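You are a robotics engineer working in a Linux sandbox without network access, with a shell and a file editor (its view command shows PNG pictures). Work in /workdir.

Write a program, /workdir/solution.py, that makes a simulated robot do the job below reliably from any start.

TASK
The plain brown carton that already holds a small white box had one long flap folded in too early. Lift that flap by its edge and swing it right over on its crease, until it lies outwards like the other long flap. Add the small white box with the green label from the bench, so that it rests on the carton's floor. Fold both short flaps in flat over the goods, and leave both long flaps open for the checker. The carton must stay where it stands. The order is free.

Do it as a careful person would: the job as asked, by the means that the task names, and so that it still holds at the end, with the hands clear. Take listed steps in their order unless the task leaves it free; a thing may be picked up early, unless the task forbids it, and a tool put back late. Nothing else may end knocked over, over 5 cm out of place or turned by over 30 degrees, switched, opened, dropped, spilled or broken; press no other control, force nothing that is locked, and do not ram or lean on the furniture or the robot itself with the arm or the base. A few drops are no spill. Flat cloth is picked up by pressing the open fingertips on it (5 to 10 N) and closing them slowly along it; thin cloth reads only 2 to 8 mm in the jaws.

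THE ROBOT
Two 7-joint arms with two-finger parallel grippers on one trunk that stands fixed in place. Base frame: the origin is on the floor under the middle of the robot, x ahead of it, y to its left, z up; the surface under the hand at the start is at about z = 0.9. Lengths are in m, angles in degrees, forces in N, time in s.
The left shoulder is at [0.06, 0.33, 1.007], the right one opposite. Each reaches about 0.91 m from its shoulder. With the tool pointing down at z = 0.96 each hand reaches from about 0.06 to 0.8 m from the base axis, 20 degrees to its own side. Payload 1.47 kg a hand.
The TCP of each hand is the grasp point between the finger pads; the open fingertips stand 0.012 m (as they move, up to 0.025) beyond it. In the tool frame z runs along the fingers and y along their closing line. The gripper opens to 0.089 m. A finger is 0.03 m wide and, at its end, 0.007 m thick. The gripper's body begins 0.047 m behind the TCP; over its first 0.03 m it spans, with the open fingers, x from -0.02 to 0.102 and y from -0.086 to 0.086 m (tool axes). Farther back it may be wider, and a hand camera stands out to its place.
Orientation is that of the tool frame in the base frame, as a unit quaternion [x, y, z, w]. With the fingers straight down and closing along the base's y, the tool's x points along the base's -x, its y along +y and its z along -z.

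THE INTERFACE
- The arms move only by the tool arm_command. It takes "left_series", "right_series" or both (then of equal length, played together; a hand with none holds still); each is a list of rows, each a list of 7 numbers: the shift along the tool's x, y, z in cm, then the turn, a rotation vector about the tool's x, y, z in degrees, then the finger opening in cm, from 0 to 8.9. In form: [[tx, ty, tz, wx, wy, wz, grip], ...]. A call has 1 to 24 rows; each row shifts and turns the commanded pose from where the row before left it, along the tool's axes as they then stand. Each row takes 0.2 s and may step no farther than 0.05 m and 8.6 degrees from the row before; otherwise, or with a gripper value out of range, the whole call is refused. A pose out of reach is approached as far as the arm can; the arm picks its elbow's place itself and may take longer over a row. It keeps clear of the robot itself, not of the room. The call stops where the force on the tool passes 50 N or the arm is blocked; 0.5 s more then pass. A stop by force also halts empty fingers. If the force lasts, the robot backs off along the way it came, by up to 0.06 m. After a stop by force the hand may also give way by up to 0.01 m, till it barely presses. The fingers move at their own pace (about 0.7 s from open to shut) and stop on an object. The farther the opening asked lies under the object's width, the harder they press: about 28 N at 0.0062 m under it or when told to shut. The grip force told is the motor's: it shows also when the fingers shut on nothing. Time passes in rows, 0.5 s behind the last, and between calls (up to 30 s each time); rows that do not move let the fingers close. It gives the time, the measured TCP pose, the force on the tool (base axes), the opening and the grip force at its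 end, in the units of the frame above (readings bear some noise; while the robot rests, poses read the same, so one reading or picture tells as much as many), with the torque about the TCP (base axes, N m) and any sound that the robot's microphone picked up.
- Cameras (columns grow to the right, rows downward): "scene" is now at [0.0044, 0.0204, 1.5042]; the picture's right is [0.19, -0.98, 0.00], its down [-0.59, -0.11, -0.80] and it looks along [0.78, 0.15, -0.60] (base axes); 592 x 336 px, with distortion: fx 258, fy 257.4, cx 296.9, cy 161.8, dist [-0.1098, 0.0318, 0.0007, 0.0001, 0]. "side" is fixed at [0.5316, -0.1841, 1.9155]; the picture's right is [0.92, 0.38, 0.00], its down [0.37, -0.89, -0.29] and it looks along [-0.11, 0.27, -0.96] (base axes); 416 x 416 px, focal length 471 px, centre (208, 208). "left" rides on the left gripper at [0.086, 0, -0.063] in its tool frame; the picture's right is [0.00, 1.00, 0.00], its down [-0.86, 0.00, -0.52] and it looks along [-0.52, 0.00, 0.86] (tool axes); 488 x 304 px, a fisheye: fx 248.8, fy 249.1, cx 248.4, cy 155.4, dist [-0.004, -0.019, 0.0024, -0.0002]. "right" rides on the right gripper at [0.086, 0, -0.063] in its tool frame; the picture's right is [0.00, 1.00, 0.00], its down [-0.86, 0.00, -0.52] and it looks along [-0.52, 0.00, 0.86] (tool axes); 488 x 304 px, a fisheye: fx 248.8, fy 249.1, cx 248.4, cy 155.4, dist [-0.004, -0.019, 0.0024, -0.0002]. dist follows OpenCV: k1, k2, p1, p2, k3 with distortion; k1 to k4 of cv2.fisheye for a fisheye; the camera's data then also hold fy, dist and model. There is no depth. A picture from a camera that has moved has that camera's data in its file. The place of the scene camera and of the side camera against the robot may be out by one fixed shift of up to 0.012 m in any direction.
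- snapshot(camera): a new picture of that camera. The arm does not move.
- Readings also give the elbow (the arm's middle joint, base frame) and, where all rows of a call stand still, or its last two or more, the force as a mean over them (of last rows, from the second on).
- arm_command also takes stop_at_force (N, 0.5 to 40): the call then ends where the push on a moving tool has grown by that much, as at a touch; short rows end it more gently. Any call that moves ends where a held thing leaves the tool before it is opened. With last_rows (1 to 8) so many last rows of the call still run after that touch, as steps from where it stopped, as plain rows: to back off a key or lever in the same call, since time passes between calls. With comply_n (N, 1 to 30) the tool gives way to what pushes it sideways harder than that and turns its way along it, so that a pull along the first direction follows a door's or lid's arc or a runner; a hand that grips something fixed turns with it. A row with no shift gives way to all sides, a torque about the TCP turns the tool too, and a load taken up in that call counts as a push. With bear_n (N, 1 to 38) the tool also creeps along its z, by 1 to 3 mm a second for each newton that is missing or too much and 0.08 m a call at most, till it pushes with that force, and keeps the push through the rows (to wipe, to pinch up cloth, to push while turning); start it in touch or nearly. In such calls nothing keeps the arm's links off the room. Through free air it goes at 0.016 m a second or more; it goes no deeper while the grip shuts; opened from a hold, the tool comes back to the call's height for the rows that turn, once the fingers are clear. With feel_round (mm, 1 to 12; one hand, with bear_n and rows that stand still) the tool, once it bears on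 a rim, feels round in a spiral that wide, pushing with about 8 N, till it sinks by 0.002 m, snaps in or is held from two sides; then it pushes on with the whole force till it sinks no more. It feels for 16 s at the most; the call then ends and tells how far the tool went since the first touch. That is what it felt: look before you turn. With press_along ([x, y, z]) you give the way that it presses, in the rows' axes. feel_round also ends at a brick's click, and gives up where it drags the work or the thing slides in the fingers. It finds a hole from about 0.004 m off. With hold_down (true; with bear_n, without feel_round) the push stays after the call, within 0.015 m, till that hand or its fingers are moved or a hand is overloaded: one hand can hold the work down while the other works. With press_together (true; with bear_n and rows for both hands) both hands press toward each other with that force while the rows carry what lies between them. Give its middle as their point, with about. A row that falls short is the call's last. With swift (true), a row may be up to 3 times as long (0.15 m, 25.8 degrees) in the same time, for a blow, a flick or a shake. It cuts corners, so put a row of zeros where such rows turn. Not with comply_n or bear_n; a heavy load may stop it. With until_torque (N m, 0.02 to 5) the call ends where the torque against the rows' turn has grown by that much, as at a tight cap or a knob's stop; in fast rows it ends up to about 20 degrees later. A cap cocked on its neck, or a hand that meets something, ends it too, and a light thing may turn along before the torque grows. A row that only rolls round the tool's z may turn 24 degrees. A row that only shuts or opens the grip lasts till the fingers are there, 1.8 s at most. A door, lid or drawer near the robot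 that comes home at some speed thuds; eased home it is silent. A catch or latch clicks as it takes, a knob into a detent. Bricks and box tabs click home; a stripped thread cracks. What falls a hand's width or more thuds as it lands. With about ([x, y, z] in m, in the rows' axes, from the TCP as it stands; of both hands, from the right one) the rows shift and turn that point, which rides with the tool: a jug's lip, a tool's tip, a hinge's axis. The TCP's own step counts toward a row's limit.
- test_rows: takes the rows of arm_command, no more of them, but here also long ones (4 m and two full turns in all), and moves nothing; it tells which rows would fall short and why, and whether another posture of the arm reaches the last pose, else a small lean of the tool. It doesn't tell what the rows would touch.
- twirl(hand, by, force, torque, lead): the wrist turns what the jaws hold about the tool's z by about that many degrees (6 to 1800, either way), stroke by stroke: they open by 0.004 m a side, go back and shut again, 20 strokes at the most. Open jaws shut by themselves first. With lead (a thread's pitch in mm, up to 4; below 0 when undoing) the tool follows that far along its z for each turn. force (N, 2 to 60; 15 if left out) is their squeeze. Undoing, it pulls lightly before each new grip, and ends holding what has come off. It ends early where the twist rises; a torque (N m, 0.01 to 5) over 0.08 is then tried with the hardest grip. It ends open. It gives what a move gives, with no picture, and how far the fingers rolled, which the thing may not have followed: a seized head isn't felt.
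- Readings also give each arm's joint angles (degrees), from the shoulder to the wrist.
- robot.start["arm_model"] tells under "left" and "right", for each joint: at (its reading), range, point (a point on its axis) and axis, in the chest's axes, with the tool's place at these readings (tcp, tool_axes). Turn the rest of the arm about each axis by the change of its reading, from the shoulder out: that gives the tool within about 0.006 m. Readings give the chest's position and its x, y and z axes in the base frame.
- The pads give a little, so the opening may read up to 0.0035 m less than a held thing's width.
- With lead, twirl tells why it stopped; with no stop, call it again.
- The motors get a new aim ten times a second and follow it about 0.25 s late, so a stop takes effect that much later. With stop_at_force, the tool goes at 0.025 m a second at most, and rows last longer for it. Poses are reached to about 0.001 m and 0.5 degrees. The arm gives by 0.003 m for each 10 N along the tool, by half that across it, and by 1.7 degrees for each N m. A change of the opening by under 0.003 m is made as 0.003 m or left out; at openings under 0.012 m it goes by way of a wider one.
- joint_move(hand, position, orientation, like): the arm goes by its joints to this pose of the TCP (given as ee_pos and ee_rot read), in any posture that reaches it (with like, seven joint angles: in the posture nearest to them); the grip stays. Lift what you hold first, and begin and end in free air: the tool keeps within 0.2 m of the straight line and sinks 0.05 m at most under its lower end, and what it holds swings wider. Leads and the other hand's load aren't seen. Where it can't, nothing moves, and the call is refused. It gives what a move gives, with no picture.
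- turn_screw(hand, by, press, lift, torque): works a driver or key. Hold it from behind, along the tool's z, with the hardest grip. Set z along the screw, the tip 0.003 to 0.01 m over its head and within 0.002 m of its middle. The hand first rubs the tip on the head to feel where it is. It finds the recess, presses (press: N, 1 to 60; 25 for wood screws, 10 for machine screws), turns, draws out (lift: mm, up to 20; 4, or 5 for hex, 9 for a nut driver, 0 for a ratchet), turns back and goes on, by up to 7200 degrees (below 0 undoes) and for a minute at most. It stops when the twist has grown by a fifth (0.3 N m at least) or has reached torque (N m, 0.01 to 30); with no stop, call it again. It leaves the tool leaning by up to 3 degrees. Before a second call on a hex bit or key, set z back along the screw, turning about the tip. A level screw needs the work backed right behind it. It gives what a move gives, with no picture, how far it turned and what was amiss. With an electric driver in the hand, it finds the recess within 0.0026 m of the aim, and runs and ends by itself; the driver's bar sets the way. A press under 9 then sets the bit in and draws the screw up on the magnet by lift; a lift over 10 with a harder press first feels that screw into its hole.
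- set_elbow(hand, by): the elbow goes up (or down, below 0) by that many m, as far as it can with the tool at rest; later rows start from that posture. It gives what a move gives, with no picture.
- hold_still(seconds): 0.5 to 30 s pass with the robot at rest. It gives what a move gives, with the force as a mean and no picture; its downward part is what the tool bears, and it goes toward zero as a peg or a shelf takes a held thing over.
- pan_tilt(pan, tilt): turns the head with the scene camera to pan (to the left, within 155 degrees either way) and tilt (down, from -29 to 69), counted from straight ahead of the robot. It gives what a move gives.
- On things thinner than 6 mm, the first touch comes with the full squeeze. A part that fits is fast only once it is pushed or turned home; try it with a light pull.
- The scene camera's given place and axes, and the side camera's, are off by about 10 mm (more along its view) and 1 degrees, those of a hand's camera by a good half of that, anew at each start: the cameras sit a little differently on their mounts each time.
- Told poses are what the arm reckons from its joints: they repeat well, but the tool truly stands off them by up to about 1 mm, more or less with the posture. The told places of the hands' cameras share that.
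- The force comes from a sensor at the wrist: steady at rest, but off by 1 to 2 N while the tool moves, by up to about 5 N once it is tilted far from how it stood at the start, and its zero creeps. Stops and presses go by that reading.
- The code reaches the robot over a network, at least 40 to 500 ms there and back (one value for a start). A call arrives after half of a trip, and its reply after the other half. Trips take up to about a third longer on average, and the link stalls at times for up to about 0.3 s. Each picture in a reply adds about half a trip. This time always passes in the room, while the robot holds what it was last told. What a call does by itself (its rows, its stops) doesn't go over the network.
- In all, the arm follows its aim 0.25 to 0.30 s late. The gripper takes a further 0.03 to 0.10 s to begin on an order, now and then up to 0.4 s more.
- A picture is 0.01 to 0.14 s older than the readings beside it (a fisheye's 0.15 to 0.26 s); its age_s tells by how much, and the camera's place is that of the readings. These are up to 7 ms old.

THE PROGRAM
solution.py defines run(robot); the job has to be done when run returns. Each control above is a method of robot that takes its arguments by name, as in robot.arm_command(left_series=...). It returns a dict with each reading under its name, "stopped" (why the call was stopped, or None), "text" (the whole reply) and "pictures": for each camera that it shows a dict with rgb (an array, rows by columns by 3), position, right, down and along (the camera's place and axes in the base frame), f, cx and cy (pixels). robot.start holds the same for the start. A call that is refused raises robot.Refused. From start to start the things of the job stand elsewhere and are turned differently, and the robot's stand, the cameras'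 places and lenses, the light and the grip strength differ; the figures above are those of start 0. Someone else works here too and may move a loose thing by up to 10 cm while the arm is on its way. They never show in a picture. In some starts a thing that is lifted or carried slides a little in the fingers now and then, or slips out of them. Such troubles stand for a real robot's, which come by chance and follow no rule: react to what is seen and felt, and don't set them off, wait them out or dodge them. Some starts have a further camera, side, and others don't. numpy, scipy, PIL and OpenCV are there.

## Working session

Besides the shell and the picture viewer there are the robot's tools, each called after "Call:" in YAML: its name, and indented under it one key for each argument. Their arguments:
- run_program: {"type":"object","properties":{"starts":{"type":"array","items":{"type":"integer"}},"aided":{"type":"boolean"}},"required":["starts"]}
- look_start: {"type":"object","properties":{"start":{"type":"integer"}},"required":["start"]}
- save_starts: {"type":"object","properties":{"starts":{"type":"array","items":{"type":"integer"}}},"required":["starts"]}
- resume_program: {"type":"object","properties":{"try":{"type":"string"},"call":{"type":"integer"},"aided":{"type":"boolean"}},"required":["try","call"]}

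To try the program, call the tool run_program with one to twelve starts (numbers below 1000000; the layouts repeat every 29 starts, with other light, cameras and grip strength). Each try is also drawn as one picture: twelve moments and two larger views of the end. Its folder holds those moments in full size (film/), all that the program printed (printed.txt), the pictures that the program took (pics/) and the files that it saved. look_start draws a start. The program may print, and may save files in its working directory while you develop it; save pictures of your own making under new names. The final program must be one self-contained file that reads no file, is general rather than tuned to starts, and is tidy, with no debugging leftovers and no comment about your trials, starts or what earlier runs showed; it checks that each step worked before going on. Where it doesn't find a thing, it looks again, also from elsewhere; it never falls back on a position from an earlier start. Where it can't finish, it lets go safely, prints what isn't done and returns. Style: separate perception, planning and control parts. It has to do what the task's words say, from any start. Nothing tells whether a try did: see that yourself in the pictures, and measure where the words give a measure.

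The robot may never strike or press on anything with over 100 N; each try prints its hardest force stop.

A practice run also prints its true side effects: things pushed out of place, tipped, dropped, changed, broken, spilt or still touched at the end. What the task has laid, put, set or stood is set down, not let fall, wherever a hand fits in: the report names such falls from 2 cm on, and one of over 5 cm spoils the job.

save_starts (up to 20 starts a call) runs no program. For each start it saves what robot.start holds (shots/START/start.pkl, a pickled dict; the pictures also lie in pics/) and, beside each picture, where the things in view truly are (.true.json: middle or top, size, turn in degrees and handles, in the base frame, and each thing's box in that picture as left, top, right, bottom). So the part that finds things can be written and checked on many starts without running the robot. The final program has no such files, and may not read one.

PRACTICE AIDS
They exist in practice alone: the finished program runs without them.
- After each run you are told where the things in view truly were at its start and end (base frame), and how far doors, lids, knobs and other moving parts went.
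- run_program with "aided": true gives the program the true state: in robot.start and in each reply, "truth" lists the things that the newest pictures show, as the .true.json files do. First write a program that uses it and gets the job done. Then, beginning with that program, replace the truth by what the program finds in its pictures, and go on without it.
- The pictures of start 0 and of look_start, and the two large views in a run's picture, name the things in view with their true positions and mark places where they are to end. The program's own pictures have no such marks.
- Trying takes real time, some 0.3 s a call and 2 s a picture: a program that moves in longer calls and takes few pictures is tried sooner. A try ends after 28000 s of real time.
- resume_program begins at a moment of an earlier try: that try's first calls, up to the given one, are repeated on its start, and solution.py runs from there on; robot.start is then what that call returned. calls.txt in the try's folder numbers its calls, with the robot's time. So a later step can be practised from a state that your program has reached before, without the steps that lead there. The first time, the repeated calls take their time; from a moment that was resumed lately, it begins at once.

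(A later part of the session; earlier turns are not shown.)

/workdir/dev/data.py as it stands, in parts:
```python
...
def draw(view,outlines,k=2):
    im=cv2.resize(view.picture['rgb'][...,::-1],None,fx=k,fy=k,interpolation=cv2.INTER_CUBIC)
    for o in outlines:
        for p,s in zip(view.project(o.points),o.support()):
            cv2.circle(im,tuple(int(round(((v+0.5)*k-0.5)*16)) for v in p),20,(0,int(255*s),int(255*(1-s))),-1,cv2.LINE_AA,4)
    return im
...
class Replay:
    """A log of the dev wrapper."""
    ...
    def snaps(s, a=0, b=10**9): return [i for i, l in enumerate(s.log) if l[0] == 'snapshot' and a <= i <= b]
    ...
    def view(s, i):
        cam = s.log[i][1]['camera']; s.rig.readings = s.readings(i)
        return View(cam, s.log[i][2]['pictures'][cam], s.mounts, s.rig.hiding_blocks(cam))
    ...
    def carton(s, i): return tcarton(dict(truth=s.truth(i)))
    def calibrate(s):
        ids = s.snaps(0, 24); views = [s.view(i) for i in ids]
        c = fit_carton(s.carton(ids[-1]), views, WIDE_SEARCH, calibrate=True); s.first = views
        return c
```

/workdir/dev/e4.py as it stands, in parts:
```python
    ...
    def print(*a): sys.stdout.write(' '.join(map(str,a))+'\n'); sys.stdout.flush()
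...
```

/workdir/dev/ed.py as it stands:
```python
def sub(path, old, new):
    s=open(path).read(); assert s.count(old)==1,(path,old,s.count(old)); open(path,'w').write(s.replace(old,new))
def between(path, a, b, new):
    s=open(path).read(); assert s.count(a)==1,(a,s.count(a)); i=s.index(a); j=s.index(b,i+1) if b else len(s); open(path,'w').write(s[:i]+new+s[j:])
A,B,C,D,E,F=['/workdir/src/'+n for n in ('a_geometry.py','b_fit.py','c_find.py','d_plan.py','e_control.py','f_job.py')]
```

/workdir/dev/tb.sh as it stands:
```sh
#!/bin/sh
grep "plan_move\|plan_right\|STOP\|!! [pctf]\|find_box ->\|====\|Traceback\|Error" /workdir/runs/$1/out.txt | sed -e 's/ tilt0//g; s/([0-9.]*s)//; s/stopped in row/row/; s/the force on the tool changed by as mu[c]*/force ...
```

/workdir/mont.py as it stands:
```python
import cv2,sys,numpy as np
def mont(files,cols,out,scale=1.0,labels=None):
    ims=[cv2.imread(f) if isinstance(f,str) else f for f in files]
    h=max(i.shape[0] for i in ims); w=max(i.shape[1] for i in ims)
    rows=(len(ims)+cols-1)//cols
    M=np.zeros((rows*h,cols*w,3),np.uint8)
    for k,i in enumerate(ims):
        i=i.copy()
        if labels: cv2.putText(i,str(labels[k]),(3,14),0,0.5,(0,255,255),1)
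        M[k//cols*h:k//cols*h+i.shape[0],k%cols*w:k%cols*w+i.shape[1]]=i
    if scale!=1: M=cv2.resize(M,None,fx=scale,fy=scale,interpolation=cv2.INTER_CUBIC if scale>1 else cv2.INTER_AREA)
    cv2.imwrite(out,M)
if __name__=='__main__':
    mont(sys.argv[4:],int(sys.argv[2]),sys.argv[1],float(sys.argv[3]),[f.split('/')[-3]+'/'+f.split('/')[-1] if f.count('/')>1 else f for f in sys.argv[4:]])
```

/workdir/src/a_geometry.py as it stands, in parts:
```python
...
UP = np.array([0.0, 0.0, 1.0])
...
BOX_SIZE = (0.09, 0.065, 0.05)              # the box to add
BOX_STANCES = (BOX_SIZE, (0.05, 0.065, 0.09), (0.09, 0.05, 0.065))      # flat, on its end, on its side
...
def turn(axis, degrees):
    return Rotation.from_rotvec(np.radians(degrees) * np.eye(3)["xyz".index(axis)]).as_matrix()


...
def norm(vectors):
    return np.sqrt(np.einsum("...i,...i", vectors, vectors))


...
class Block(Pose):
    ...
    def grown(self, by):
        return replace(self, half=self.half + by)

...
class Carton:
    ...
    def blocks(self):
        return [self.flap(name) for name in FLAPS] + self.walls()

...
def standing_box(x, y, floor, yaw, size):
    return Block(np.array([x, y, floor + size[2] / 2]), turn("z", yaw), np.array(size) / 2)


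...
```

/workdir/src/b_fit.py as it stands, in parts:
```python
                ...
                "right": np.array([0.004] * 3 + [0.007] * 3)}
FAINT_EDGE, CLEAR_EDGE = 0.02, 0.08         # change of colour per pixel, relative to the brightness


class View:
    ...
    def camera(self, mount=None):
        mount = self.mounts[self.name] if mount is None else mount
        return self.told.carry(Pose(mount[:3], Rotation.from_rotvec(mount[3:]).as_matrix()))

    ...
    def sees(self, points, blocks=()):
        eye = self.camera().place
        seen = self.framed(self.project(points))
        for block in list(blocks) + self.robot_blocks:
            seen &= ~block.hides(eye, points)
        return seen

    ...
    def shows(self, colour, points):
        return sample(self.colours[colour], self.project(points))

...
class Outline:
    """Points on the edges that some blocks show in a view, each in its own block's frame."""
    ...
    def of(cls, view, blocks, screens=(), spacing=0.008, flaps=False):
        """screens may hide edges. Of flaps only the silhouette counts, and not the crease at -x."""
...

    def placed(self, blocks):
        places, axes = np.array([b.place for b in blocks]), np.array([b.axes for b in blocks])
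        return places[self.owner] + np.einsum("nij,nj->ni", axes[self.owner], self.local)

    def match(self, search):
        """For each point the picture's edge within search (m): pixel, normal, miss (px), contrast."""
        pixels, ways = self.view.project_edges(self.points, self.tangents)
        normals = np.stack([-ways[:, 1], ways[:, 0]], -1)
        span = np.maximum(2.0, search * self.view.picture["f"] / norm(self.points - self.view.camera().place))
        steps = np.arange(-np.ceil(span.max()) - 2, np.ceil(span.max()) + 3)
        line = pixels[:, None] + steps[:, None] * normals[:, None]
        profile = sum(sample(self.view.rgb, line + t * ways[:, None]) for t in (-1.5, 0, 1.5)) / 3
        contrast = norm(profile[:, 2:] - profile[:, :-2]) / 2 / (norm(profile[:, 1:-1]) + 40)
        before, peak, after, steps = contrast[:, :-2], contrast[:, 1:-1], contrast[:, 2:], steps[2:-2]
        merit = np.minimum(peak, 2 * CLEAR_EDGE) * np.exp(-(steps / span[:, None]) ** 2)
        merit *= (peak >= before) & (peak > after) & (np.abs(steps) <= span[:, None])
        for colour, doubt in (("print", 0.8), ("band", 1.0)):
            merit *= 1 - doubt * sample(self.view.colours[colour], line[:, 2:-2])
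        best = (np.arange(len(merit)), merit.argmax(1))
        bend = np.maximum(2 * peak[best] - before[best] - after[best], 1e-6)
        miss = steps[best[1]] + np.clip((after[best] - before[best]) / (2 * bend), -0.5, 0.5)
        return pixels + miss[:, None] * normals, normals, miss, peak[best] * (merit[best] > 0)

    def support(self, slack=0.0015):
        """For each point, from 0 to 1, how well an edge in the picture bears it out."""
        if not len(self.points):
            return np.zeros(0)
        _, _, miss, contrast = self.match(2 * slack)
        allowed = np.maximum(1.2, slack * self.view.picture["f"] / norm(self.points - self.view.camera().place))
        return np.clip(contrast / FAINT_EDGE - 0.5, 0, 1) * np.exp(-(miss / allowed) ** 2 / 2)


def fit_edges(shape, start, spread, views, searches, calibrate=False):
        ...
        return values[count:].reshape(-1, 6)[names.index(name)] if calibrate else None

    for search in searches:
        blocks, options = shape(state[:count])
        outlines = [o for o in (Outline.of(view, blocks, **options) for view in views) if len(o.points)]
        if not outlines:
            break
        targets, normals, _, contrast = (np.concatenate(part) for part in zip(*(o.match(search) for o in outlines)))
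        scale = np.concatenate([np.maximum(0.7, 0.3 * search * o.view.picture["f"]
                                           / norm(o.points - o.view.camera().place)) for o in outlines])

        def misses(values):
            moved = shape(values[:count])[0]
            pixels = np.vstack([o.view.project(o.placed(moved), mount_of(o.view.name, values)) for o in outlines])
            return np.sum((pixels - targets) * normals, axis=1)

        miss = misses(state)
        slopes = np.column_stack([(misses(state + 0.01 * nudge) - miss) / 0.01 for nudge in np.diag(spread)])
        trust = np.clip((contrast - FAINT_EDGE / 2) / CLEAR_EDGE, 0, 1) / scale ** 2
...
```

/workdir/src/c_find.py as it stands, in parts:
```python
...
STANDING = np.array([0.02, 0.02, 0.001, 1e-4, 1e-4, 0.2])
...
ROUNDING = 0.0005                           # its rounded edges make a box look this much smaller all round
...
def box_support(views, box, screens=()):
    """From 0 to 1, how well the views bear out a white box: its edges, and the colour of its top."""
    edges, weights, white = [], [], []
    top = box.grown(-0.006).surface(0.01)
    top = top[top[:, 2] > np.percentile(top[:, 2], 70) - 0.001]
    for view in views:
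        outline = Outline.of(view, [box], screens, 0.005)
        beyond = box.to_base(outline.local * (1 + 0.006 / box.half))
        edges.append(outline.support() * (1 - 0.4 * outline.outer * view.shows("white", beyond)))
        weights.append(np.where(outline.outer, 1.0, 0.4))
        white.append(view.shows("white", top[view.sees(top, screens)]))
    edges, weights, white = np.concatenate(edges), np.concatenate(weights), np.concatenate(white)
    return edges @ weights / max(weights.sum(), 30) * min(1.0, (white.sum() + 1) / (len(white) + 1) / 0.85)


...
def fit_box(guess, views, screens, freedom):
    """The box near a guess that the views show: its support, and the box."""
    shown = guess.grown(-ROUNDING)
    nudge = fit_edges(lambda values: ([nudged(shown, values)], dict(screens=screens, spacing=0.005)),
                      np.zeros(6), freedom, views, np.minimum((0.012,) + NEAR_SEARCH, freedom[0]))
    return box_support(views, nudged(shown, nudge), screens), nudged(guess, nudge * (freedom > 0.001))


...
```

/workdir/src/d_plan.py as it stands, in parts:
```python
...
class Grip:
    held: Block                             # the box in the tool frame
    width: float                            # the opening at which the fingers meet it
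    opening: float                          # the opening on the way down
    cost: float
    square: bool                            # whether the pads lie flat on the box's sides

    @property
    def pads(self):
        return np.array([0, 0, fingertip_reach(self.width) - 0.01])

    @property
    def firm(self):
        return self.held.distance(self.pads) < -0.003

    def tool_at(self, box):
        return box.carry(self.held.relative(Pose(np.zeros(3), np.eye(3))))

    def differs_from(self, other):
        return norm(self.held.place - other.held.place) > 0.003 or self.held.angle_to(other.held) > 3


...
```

```bash
cd /workdir; dev/tb.sh 018_start0; echo; dev/tb.sh 018_start12; grep -B3 "!! take_box" runs/018_start0/out.txt runs/018_start12/out.txt | grep track_box | cut -c1-200
```

```text
 #58 find_box [0.868, [0.3164, 0.4245, 0.925] y130 h50)] 
#58 plan_righting Move(left Grip([0.0147, 0.0, 0.014] z[0.59, 0.0, -0.81] o0.089 c3.0) P([0.314, 0.427, 0.945] y130 z[-0.38, 0.45, -0.81]) relay=[0.34, 0.428, 0.945] y130 tilt90 h50)) 
 #83 STOP left row 13 (left hand): force [0.3277, 0.4447, 0.9422] [0.5, 0.8, -0.2] 0.0639 []
 #94 find_box [0.919, [0.3389, 0.4283, 0.945] y129 h90)] 
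#94 plan_righting Move(left Grip([0.0265, 0.0, 0.033] z[0.59, 0.0, -0.81] o0.074 c3.0) P([0.337, 0.427, 0.987] y-141 z[-0.46, -0.37, -0.81]) relay=[0.34, 0.428, 0.9325] y-96 tilt90 h90)) 
 !! take_box: the box was moved
 #129 find_box [0.924, [0.339, 0.4282, 0.945] y129 h90)] 
#129 plan_righting Move(left Grip([0.0167, 0.0, 0.0401] z[0.59, 0.0, -0.81] o0.074 c4.5) P([0.347, 0.434, 0.987] y-141 z[-0.46, -0.37, -0.81]) relay=[0.34, 0.428, 0.9325] y-96 tilt90 h90)) 
 !! take_box: the box was moved
 #165 find_box [0.937, [0.3391, 0.4285, 0.945] y129 h90)] 
#165 plan_righting Move(left Grip([0.007, 0.0, 0.0471] z[0.59, 0.0, -0.81] o0.074 c6.0) P([0.356, 0.442, 0.987] y-141 z[-0.46, -0.37, -0.81]) relay=[0.34, 0.428, 0.9325] y-96 tilt90 h90)) 
 !! take_box: the box was moved
 #202 find_box [0.939, [0.339, 0.4285, 0.945] y129 h90)] 
#202 plan_righting Move(left Grip([0.0, 0.0, 0.0416] z[0.0, 0.0, -1.0] o0.074 c0.0) P([0.339, 0.429, 0.987] y-141 z[0.0, 0.0, -1.0]) relay=[0.34, 0.428, 0.945] y109 h90)) 
 #226 STOP left row 12 (left hand): force [0.3404, 0.4285, 0.987] [-0.1, 0.0, -0.3] 0.0493 []
 #237 find_box [0.840, [0.3403, 0.427, 0.945] y20 h90)] 
#237 plan_righting Move(left Grip([0.0265, 0.0, 0.033] z[0.59, 0.0, -0.81] o0.074 c3.0) P([0.34, 0.429, 0.987] y110 z[-0.2, 0.55, -0.81]) relay=[0.34, 0.428, 0.9325] y110 tilt90 h90)) 
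 !! take_box: the box was moved
 #269 find_box [0.837, [0.3405, 0.4268, 0.945] y20 h90)] 
#269 plan_righting Move(left Grip([0.0265, 0.0, 0.033] z[0.59, 0.0, -0.81] o0.074 c3.0) P([0.341, 0.425, 0.987] y-70 z[0.2, -0.55, -0.81]) relay=[0.34, 0.428, 0.9325] y-70 tilt90 h90)) 
 #296 STOP left row 13 (left hand): force [0.3548, 0.3887, 0.9307] [-0.4, 0.2, -2.6] 0.0493 []
==== toppled
 #329 find_box [0.796, [0.3405, 0.4275, 0.9325] y109 h65)] 
#329 plan_righting Move(left Grip([0.0191, 0.0, 0.0229] z[0.59, 0.0, -0.81] o0.074 c3.0) P([0.34, 0.429, 0.962] y109 z[-0.2, 0.55, -0.81]) relay=[0.34, 0.428, 0.945] y109 tilt90 h65)) 
 #357 STOP left row 12 (left hand): force [0.3307, 0.4579, 0.9444] [0.8, 0.2, 0.9] 0.0493 []
 #369 find_box [0.830, [0.34, 0.4286, 0.945] y19 h90)] 
#369 plan_righting Move(left Grip([0.0, 0.0, 0.0387] z[0.0, 0.0, -1.0] o0.089 c0.0) P([0.34, 0.429, 0.984] y-161 z[0.0, 0.0, -1.0]) relay=[0.34, 0.428, 0.945] y109 h90)) 
 #391 STOP left row 13 (left hand): force [0.3403, 0.4272, 0.9846] [-0.2, -0.5, 0.3] 0.0639 []
 #402 find_box [0.916, [0.3398, 0.4267, 0.945] y109 h90)] 
#402 plan_righting Move(left Grip([0.0167, 0.0, 0.0372] z[0.59, 0.0, -0.81] o0.089 c4.5) P([0.342, 0.419, 0.985] y109 z[-0.19, 0.56, -0.81]) relay=[0.34, 0.428, 0.925] y109 tilt90 h90)) 
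 #429 STOP left row 13 (left hand): force [0.3269, 0.467, 0.934] [0.2, 0.5, 0.4] 0.0639 []
 #440 find_box [0.861, [0.3399, 0.4279, 0.925] y109 h50)] 
#440 plan_move Move(left Grip([0.0, 0.0, 0.0187] z[0.0, 0.0, -1.0] o0.089 c0.0) P([0.34, 0.428, 0.944] y109 z[0.0, 0.0, -1.0]) relay=None) 
 #482 STOP left row 13 (left hand): force [0.5292, -0.0266, 0.9487] [-0.1, -0.3, -0.4] 0.0639 []
 #497 find_box [0.769, [0.5291, -0.026, 0.929] y61 h50)] 

 #63 find_box [0.735, [0.2919, 0.3781, 0.925] y109 h50)] 
#63 plan_righting Move(left Grip([0.0147, 0.0, 0.014] z[0.59, 0.0, -0.81] o0.089 c3.0) P([0.291, 0.382, 0.945] y109 z[-0.2, 0.55, -0.81]) relay=[0.34, 0.38, 0.945] y109 tilt90 h50)) 
 #89 STOP left row 10 (left hand): force [0.3351, 0.3993, 0.9419] [1.2, 0.1, 1.1] 0.0645 []
 #100 find_box [0.933, [0.3418, 0.3804, 0.945] y110 h90)] 
#100 plan_righting Move(left Grip([0.0265, 0.0, 0.033] z[0.59, 0.0, -0.81] o0.074 c3.0) P([0.34, 0.38, 0.987] y-160 z[-0.55, -0.2, -0.81]) relay=[0.34, 0.38, 0.9325] y-70 tilt90 h90)) 
 !! take_box: the box was moved
 #134 find_box [0.933, [0.3418, 0.3805, 0.945] y110 h90)] 
#134 plan_righting Move(left Grip([0.0, 0.0, 0.0416] z[0.0, 0.0, -1.0] o0.074 c0.0) P([0.342, 0.38, 0.987] y-160 z[0.0, 0.0, -1.0]) relay=[0.34, 0.38, 0.945] y100 h90)) 
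 #158 STOP left row 12 (left hand): force [0.3417, 0.3799, 0.9868] [-0.1, -0.4, 0.4] 0.0493 []
 #169 find_box [0.796, [0.3416, 0.3812, 0.945] y10 h90)] 
#169 plan_righting Move(left Grip([0.0265, 0.0, 0.033] z[0.59, 0.0, -0.81] o0.074 c3.0) P([0.341, 0.383, 0.987] y100 z[-0.11, 0.58, -0.81]) relay=[0.34, 0.38, 0.9325] y100 tilt90 h90)) 
 #196 STOP left row 10 (left hand): force [0.333, 0.4221, 0.9309] [0.6, 0.3, 0.6] 0.0493 []
==== toppled
 #227 find_box [0.535, [0.3405, 0.3782, 0.9325] y99 h65)] 
 #233 find_box [0.583, [0.3387, 0.3827, 0.9517] y10 tilt9 h90)] 
 #240 find_box [0.493, [0.74, 0.2646, 0.925] y39 h50)] 
 #249 find_box [0.343, [0.5104, -0.574, 0.9325] y166 h65)] 
 #268 find_box [0.507, [0.3405, 0.3784, 0.9325] y99 h65)] 
 #275 find_box [0.534, [0.7379, 0.2672, 0.9454] y39 tilt11 h50)] 
 #284 find_box [0.359, [0.3639, -0.6413, 0.9325] y169 h65)] 
 #302 find_box [0.333, [0.5947, -0.4078, 0.9325] y146 h65)] 
 #311 find_box [0.509, [0.7389, 0.2676, 0.9413] y39 tilt10 h50)] 
 #318 find_box [0.607, [0.3386, 0.3823, 0.952] y10 tilt9 h90)] 
#318 plan_righting Move(left Grip([0.0, 0.0, 0.0387] z[0.0, 0.0, -1.0] o0.089 c0.0) P([0.342, 0.378, 0.99] y-170 z[-0.1, 0.12, -0.99]) relay=[0.34, 0.452, 0.945] y114 h90)) 
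 !! take_box: the box was moved
 #349 find_box [0.564, [0.3403, 0.3788, 0.9325] y100 h65)] 
 #355 find_box [0.566, [0.3403, 0.3787, 0.9325] y100 h65)] 
 #362 find_box [0.482, [0.7446, 0.2585, 0.9325] y39 h65)] 
 #370 find_box [0.408, [0.1999, 0.3307, 0.9325] y180 h65)] 
 #388 find_box [0.571, [0.3389, 0.3823, 0.9513] y9 tilt9 h90)] 
 #395 find_box [0.478, [0.7414, 0.2631, 0.9539] y38 tilt12 h65)] 
 #406 find_box [0.287, [0.0122, 0.4587, 0.925] y-0 h50)] 
 #425 find_box [0.307, [0.6048, -0.4185, 0.9325] y141 h65)] 
 #435 find_box [0.553, [0.3402, 0.3787, 0.9325] y100 h65)] 
 #442 find_box [0.436, [0.7372, 0.2662, 0.9474] y39 tilt12 h50)] 
 #449 find_box [0.619, [0.3406, 0.3783, 0.9325] y100 h65)] 
 #455 find_box [0.419, [0.215, 0.2927, 0.9331] y90 tilt10 h65)] 
 #465 find_box [0.383, [0.4928, -0.1862, 0.989] y91 h50)] 
 #471 find_box [0.576, [0.2102, -0.2891, 0.925] y90 h50)] 
 #481 find_box [0.465, [0.7051, 0.2421, 0.9325] y38 h65)] 
 #487 find_box [0.360, [0.6811, 0.2284, 0.945] y144 h90)] 
 #497 find_box [0.523, [0.5325, -0.1676, 0.989] y91 h50)] 
 #503 find_box [0.423, [0.5456, -0.2113, 0.9991] y-1 tilt15 h50)] 
#503 plan_righting Move(left Grip([0.0191, 0.0, 0.0229] z[0.59, 0.0, -0.81] o0.074 c3.0) P([0.341, 0.376, 0.962] y-80 z[0.1, -0.58, -0.81]) relay=[0.34, 0.38, 0.945] y-80 tilt90 h65)) 
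 !! take_box: the box was moved
 #546 find_box [0.547, [0.3406, 0.3786, 0.9325] y100 h65)] 
 #552 find_box [0.564, [0.3403, 0.3783, 0.9325] y100 h65)] 
 #559 find_box [0.506, [0.7411, 0.2631, 0.9541] y38 tilt12 h65)] 
 #570 find_box [0.638, [0.3415, 0.3795, 0.9325] y99 h65)] 
#570 plan_righting Move(left Grip([0.0191, 0.0, 0.0229] z[0.59, 0.0, -0.81] o0.074 c3.0) P([0.341, 0.381, 0.962] y99 z[-0.09, 0.58, -0.81]) relay=[0.34, 0.38, 0.945] y99 tilt90 h65)) 
 #597 STOP left row 11 (left hand): force [0.3365, 0.41, 0.9435] [0.3, 0.5, 0.9] 0.0493 []
 #609 find_box [0.867, [0.3414, 0.3794, 0.945] y11 h90)] 
#609 plan_righting Move(left Grip([0.0265, 0.0, 0.0381] z[0.59, 0.0, -0.81] o0.089 c5.0) P([0.342, 0.38, 0.991] y-169 z[-0.58, -0.11, -0.81]) relay=[0.34, 0.38, 0.925] y-79 tilt90 h90)) 
 !! take_box: the box was moved
 #640 find_box [0.887, [0.3414, 0.3794, 0.945] y10 h90)] 
#640 plan_righting Move(left Grip([-0.012, 0.0, 0.0387] z[0.0, 0.0, -1.0] o0.089 c1.5) P([0.353, 0.382, 0.984] y-170 z[0.0, 0.0, -1.0]) relay=[0.34, 0.38, 0.945] y100 h90)) 
 #664 STOP left row 11 (left hand): force [0.3451, 0.3672, 0.9845] [-0.6, 0.7, -0.2] 0.064 []
 #675 find_box [0.925, [0.3431, 0.3803, 0.945] y100 h90)] 
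#675 plan_righting Move(left Grip([0.0167, 0.0, 0.0372] z[0.59, 0.0, -0.81] o0.089 c4.5) P([0.345, 0.372, 0.985] y100 z[-0.1, 0.58, -0.81]) relay=[0.34, 0.38, 0.925] y100 tilt90 h90)) 
 #702 STOP left row 10 (left hand): force [0.3356, 0.4206, 0.9339] [0.6, 0.5, 0.6] 0.0645 []
 #714 find_box [0.818, [0.3423, 0.3803, 0.925] y100 h50)] 
#714 plan_move Move(left Grip([0.0, 0.0, 0.0187] z[0.0, 0.0, -1.0] o0.089 c0.0) P([0.342, 0.38, 0.944] y-80 z[0.0, 0.0, -1.0]) relay=None) 
 #762 STOP left row 13 (left hand): force [0.5248, -0.0769, 0.947] [0.1, 0.5, 0.0] 0.064 []
 #777 find_box [0.780, [0.5232, -0.0755, 0.929] y128 h50)] 
runs/018_start0/out.txt-  #98 track_box -> [0.659, Box([0.339, 0.4284, 0.945] y-142 tilt0 h90)] (0.3s)  TRUE [0.34, 0.43, 0.945] y39.0 tilt90
runs/018_start0/out.txt-  #101 track_box -> [0.528, Box([0.3392, 0.4278, 0.945] y-141 tilt0 h90)] (0.3s)  TRUE [0.34, 0.43, 0.945] y39.0 tilt90
runs/018_start0/out.txt-  #133 track_box -> [0.650, Box([0.3391, 0.4279, 0.945] y-141 tilt0 h90)] (0.4s)  TRUE [0.34, 0.43, 0.945] y39.0 tilt90
runs/018_start0/out.txt-  #136 track_box -> [0.435, Box([0.3391, 0.4277, 0.945] y-141 tilt0 h90)] (0.3s)  TRUE [0.34, 0.43, 0.945] y39.0 tilt90
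runs/018_start0/out.txt-  #169 track_box -> [0.629, Box([0.3389, 0.4282, 0.945] y-142 tilt0 h90)] (0.3s)  TRUE [0.34, 0.43, 0.945] y39.0 tilt90
runs/018_start0/out.txt-  #172 track_box -> [0.434, Box([0.3391, 0.4275, 0.945] y-141 tilt0 h90)] (0.3s)  TRUE [0.34, 0.43, 0.945] y39.0 tilt90
runs/018_start0/out.txt-  #243 track_box -> [0.596, Box([0.34, 0.4273, 0.945] y110 tilt0 h90)] (0.3s)  TRUE [0.341, 0.428, 0.945] y19.0 tilt90
runs/018_start12/out.txt-  #104 track_box -> [0.655, Box([0.3428, 0.3809, 0.945] y-162 tilt0 h90)] (0.3s)  TRUE [0.342, 0.381, 0.945] y-161.0 tilt90
runs/018_start12/out.txt-  #107 track_box -> [0.559, Box([0.3426, 0.3803, 0.945] y-161 tilt0 h90)] (0.3s)  TRUE [0.342, 0.381, 0.945] y-161.0 tilt90
runs/018_start12/out.txt-  #322 track_box -> [0.552, Box([0.3572, 0.3765, 0.9494] y-174 tilt9 h90)] (0.3s)  TRUE [0.341, 0.379, 0.932] y-80.0 tilt90
runs/018_start12/out.txt-  #511 track_box -> [0.677, Box([0.341, 0.3807, 0.9325] y-81 tilt0 h65)] (0.4s)  TRUE [0.341, 0.379, 0.932] y-80.0 tilt90
runs/018_start12/out.txt-  #514 track_box -> [0.633, Box([0.3416, 0.3807, 0.9325] y-80 tilt0 h65)] (0.4s)  TRUE [0.341, 0.379, 0.932] y-80.0 tilt90
runs/018_start12/out.txt-  #517 track_box -> [0.137, Box([0.3413, 0.3809, 0.9325] y-81 tilt0 h65)] (0.3s)  TRUE [0.341, 0.379, 0.932] y-80.0 tilt90
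runs/018_start12/out.txt-  #613 track_box -> [0.554, Box([0.343, 0.3796, 0.945] y-169 tilt0 h90)] (0.3s)  TRUE [0.341, 0.38, 0.945] y144.0 tilt90
```

```bash
cd /workdir; cat > dev/t41.py <<'E'
from data import *
ims=[]
for run,ids,box in (('018_start12',(227,),standing_box(0.3405,0.3786,0.9,100,BOX_STANCES[2])),('018_start12',(517,),standing_box(0.3413,0.3809,0.9,-80,BOX_STANCES[2])),('018_start0',(136,),Block(np.array([0.3391,0.4279,0.945]),turn('z',-141),np.array([0.0325,0.025,0.045]))),('018_start12',(63,),standing_box(0.2919,0.3781,0.9,109,BOX_SIZE))):
    r=Replay(run); r.calibrate()
    for i in ids:
        i=r.snaps(0,i)[-1]; v=r.view(i); s,b=fit_box(box,[v],[],STANDING); print(i,s)
        ims.append(draw(v,[Outline.of(v,[b.grown(-ROUNDING)],[],0.005)]))
cv2.imwrite('/workdir/v/a.png',np.vstack([np.hstack(ims[:2]),np.hstack(ims[2:])]))
E
timeout 500 python3 -u dev/t41.py
```

```text
227 0.6181959171321703
517 0.12861520755936012
136 0.43166304211718937
63 0.7751360339085245
```

View /workdir/v/a.png

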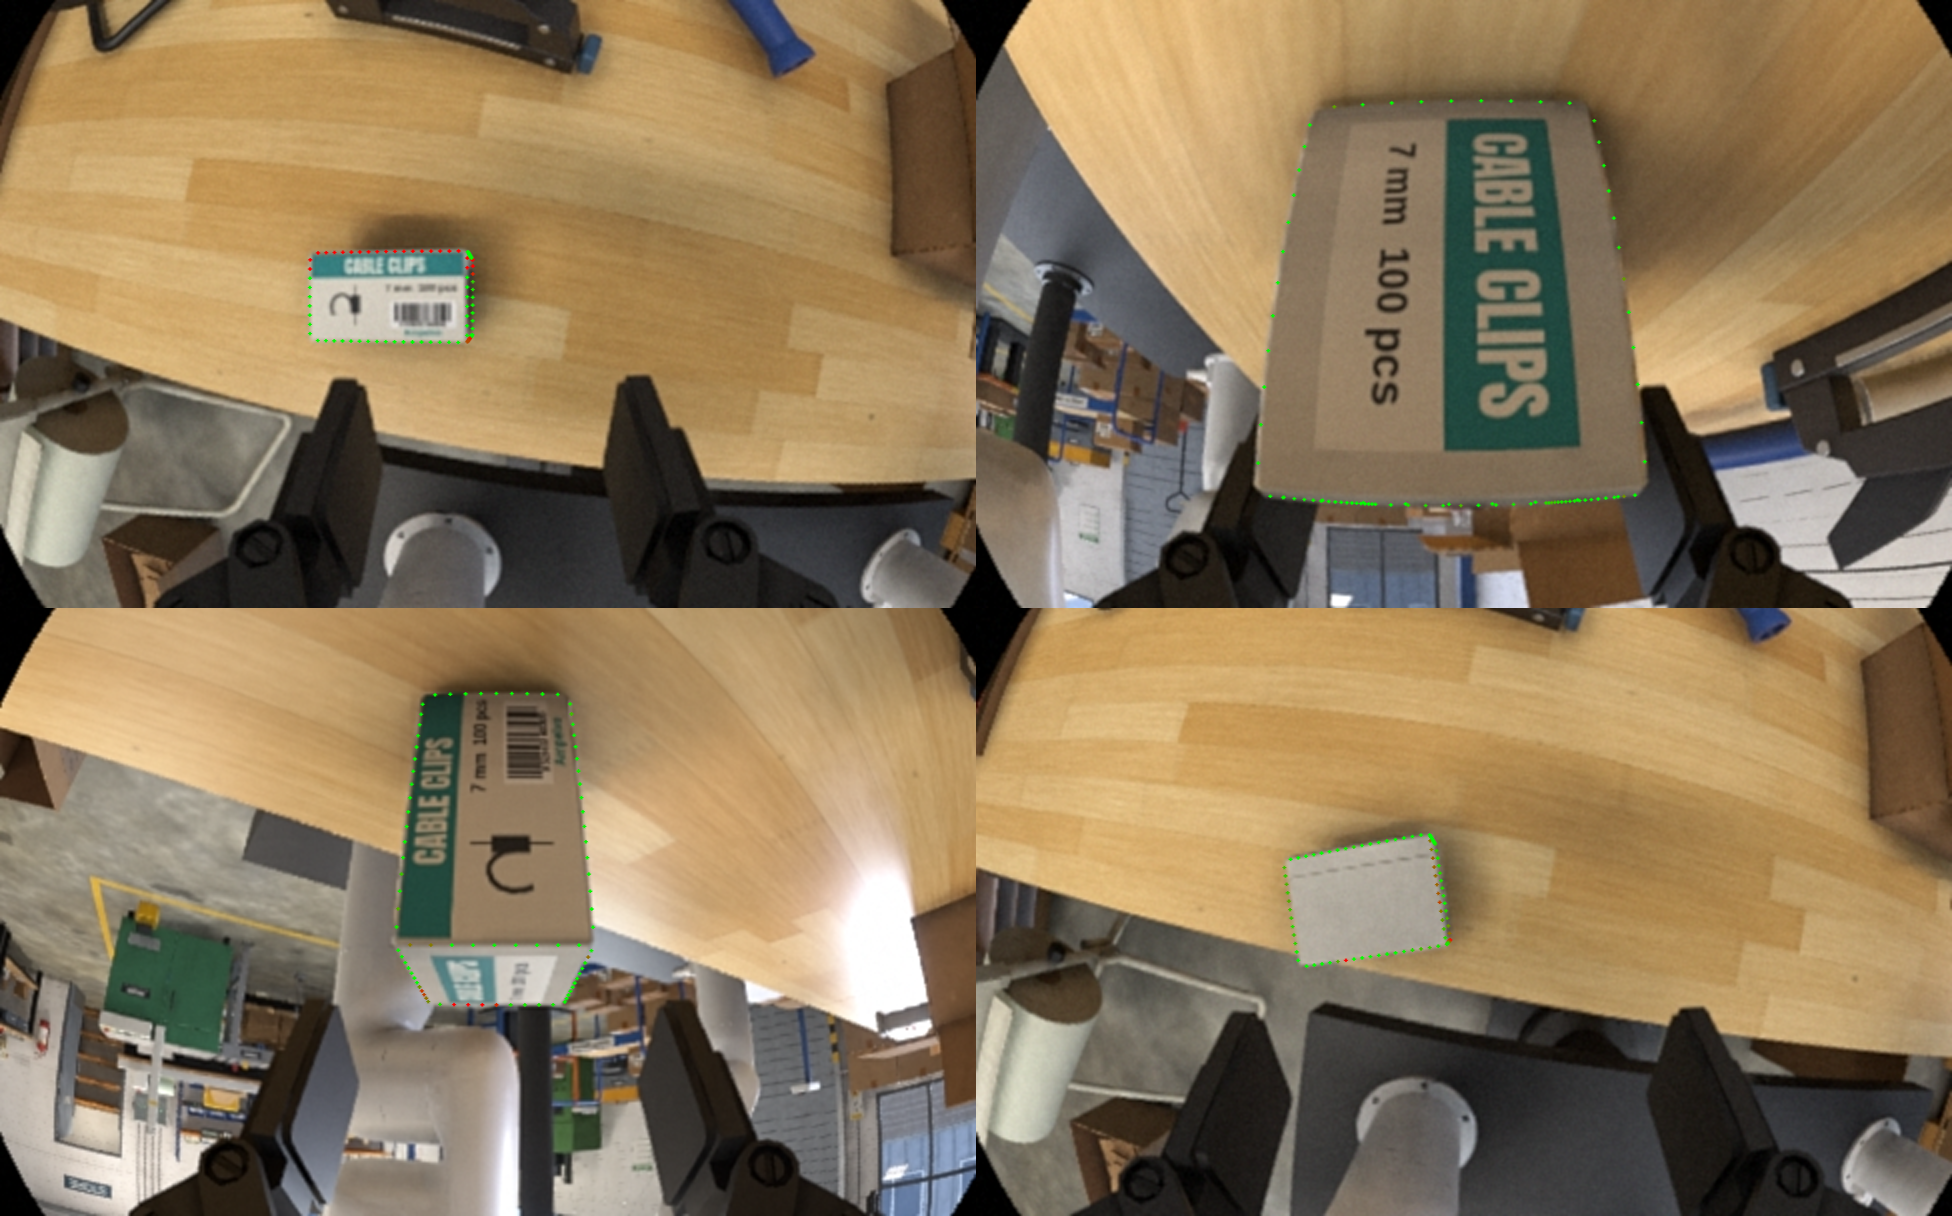

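```bash
cd /workdir; cat dev/both.sh dev/t33.py dev/t34.py; ls dev; du -sh runs
```

```text
(timeout 250 python3 -u dev/t34.py same 0; timeout 320 python3 -u dev/t34.py slid 0) > /tmp/o0 2>&1 & (timeout 250 python3 -u dev/t34.py same 1; timeout 320 python3 -u dev/t34.py slid 1) > /tmp/o1 2>&1; wait; cat /tmp/o0 /tmp/o1
from data import *
H=pickle.load(open('/workdir/dev/held2.pkl','rb')); V=lambda h:View(h['name'],h['pic'],h['mounts'],h['blocks']); ims=[]
for key in sys.argv[1:]:
    run,i=key.split(':'); h=[h for h in H if h['run']==run and h['i']==int(i)][0]; v=V(h); b=h['box']; scr=h['carton'].blocks()
    s0,b0=fit_box(b,[v],scr,STEADY); pads=h['tool'].to_base((0,0,0.01))
    import __main__; keep=SURE; globals()['SURE']=2
    b1=find_held(b,label_of(v,b,scr)*False,pads,v,scr,STEADY); globals()['SURE']=keep
    print(key,'steady %.3f'%s0,(b0.place-b.place),b1.place-b.place,b1.angle_to(b))
    ims.append(np.vstack([draw(v,[Outline.of(v,[x.grown(-ROUNDING)],scr,0.005)],2)[60:,200:780] for x in (b0,b1)]))
cv2.imwrite('v/a.png',cv2.resize(np.hstack(ims),None,fx=0.8,fy=0.8,interpolation=cv2.INTER_AREA))
from data import *
H=pickle.load(open('/workdir/dev/held2.pkl','rb')); mode=sys.argv[1]; rng=np.random.default_rng(0)
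V=lambda h:View(h['name'],h['pic'],h['mounts'],h['blocks'])
part=int(sys.argv[2]); errs=[]; low=0
for h in H[part::2] if mode=='same' else H[part::4]:
    h['blocks']=[h['tool'].carry(k).grown(0.004) for k in finger_blocks(0.064+0.013)]+[k for k in h['blocks'] if k.half[0]>0.05]
    v=V(h); b=h['box']; tool=h['tool']; scr=h['carton'].blocks(); r=h['ref']
    if abs(b.axes[:,1]@tool.axes[:,1])<0.95 or b.distance(tool.place)>0.01: continue
    pads=tool.to_base((0,0,fingertip_reach(0.065)-0.01))
    if mode=='same':
        known=b; s,st=fit_box(b,[v],scr,STEADY)
        if s>0.86: continue
        globals()['SURE']=0.86
        low+=1
    else:
        for _ in range(50):
            big=rng.random()<0.4
            n=np.array([rng.uniform(-1,1)*(0.04 if big else 0.012),0,rng.uniform(-0.003,0.015),0,np.radians(rng.uniform(-1,1)*(40 if big else 12)),0])
            known=nudged(b,n)
            if known.distance(pads)<0.0: break
    label=label_of(V(r),fit_box(r['box'],[V(r)],scr,STANDING)[1],scr)
    r=find_held(known,label,pads,v,scr,STEADY); e=(norm(r.place-b.place),r.angle_to(b)); errs.append(e)
    lk=lambda x:(lambda g:2*np.sum(g&label)/(g.sum()+label.sum()+20))(label_of(v,x,scr)); t=fit_box(b,[v],scr,STEADY)[1]
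    if e[0]>0.005 or e[1]>4: print(h['run'],h['i'],'err %.4f %.1f'%e,'prior %.4f %.1f'%(norm(known.place-b.place),known.angle_to(b)),'expl %.0f %.0f'%(explained(v,t,scr),explained(v,r,scr)),'like %.2f %.2f'%(lk(t),lk(r)),'sup %.2f'%box_support([v],r.grown(-ROUNDING),scr))
print(mode,len(errs),'of',len(H)//2,np.percentile(errs,[50,90,100],axis=0).round(4).tolist())
both.sh
brief.sh
cal.pkl
cam.py
data.py
e1.py
e2.py
e3.py
e4.py
ed.py
held2.pkl
lib0.py
mkheld.py
show.sh
showlog.py
t1.py
t10.py
t11.py
t12.py
t13.py
t14.py
t2.py
t20.py
t21.py
t22.py
t23.py
t24.py
t25.py
t26.py
t27.py
t28.py
t3.py
t30.py
t31.py
t32.py
t33.py
t34.py
t35.py
t36.py
t37.py
t4.py
t40.py
t41.py
t5.py
t6.py
t7.py
t8.py
t9.py
tb.sh
topple.py
wrap.py
2.2G	runs
```

```bash
cd /workdir; cp -r src src_bak3; cat > /tmp/e.py <<'E'
exec(open('/workdir/dev/ed.py').read())
sub(B,'''        span = np.maximum(2.0, search * self.view.picture["f"] / norm(self.points - self.view.camera().place))
''','''        span = np.maximum(2.0, search * self.zoom)
''')
sub(B,'''        for colour, doubt in (("print", 0.8), ("band", 1.0)):
''','''        for colour, doubt in (("print", 0.8), ("band", self.zoom[:, None] > CLOSE_UP)):
''')
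sub(B,'''        allowed = np.maximum(1.2, slack * self.view.picture["f"] / norm(self.points - self.view.camera().place))
''','''        allowed = np.maximum(1.2, slack * self.zoom)
''')
sub(B,'''        scale = np.concatenate([np.maximum(0.7, 0.3 * search * o.view.picture["f"]
                                           / norm(o.points - o.view.camera().place)) for o in outlines])
''','''        scale = np.maximum(0.7, 0.3 * search * np.concatenate([o.zoom for o in outlines]))
''')
sub(B,'''    def placed(self, blocks):''','''    @property
    def zoom(self):
        """Pixels per m at each point."""
        return self.view.picture["f"] / norm(self.points - self.view.camera().place)

    def placed(self, blocks):''')
sub(B,'''relative to the brightness
''','''relative to the brightness
CLOSE_UP = 1300                             # pixels per m from which the label's band may pass for a box's edge
''')
sub(C,'''        white.append(view.shows("white", top[view.sees(top, screens)]))
''','''        sight = view.camera().place - top
        white.append(view.shows("white", top[view.sees(top, screens) & (sight[:, 2] > 0.45 * norm(sight))]))
''')
E
python3 /tmp/e.py; timeout 300 python3 -u dev/t41.py; sh dev/both.sh
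```

```text
227 0.8644106218061024
517 0.8502893946699955
136 0.22220435348964485
63 0.7751360339085278
same 50 of 142 [[0.0022, 0.3409], [0.0032, 0.602], [0.0045, 1.0618]]
010_start10 99 err 0.0037 4.5 prior 0.0127 5.5 expl 672 490 like 0.50 0.19 sup 0.86
014_start54 74 err 0.0028 5.3 prior 0.0107 1.0 expl 631 415 like 0.25 0.03 sup 0.79
same 48 of 142 [[0.0022, 0.3234], [0.0032, 0.7126], [0.0043, 1.5312]]
013_start49 70 err 0.0029 4.9 prior 0.0081 38.1 expl 635 408 like 0.18 0.05 sup 0.79
```

```bash
cd /workdir; cat > /tmp/e.py <<'E'
exec(open('/workdir/dev/ed.py').read())
sub(C,'''    top = top[top[:, 2] > np.percentile(top[:, 2], 70) - 0.001]
''','''    top = top[top[:, 2] > np.percentile(top[:, 2], 70) - 0.001] + 0.005 * UP
''')
E
python3 /tmp/e.py; timeout 300 python3 -u dev/t41.py
cat > dev/t42.py <<'E'
# support of the true box, old against new, in every hand picture of some runs
from data import *
import re
old={}; exec(''.join(open(f).read() for f in sorted(glob.glob('/workdir/src_bak3/*.py'))),old)
res=[]
for d in sorted(glob.glob('/workdir/runs/01[234]_*'))[int(sys.argv[1])::2]:
    run=d.split('/')[-1]; r=Replay(run); r.calibrate()
    for line in open(d+'/out.txt'):
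        m=re.search(r'#(\d+) (track_box|find_box) -> \[([0-9.]+), Box\((\[.*?\]) y(-?\d+) tilt0 h50',line)
        if not m or float(m[3])<0.6: continue
        i=int(m[1]); ids=r.snaps(0,i)[-(1 if m[2]=='track_box' else 2):]
        vs=[r.view(k) for k in ids]; b=Block(np.array(eval(m[4])),turn('z',float(m[5])),np.array(BOX_SIZE)/2); scr=r.carton(i).blocks()
        s,b=fit_box(b,vs,scr,STANDING)
        res.append((s,old['box_support'](vs,b.grown(-ROUNDING),scr),run,i,m[2]))
a=np.array([x[:2] for x in res]); print(len(a),np.percentile(a,[0,5,25,50,100],axis=0).T, np.percentile(a[:,0]-a[:,1],[0,5,50,95,100]))
for x in sorted(res)[:5]: print(x)
E
(timeout 500 python3 -u dev/t42.py 0 > /tmp/o0 2>&1 &  timeout 500 python3 -u dev/t42.py 1 > /tmp/o1 2>&1; wait); cat /tmp/o0 /tmp/o1
```

```text
227 0.8644106218061024
517 0.8502893946699955
136 0.16665326511723363
63 0.7751360339085278
70 [[0.775 0.801 0.857 0.92  0.996]
 [0.7   0.77  0.859 0.913 0.992]] [-0.018 -0.002  0.001  0.048  0.081]
(np.float64(0.7753152089743175), np.float64(0.7463586999183779), '014_start53', 108, 'find_box')
(np.float64(0.7817517922896654), np.float64(0.7003328097036019), '013_start49', 123, 'find_box')
(np.float64(0.7907478231024688), np.float64(0.7788072827474312), '012_start15', 92, 'find_box')
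(np.float64(0.7937379939321795), np.float64(0.7469275237525335), '014_start57', 225, 'find_box')
(np.float64(0.809530525744877), np.float64(0.7760862523066789), '014_start55', 291, 'find_box')
56 [[0.752 0.783 0.85  0.896 0.988]
 [0.688 0.732 0.828 0.892 0.988]] [-0.013 -0.004  0.003  0.056  0.1  ]
(np.float64(0.7519606691393288), np.float64(0.7511230644995274), '013_start50', 105, 'track_box')
(np.float64(0.7668216278856681), np.float64(0.7742093560391564), '014_start47', 155, 'find_box')
(np.float64(0.7694378989313377), np.float64(0.7255769037471772), '013_start50', 150, 'find_box')
(np.float64(0.7871946192402055), np.float64(0.7321638044272349), '012_start7', 114, 'find_box')
(np.float64(0.7878164280434925), np.float64(0.6875242849479971), '014_start54', 115, 'find_box')
```

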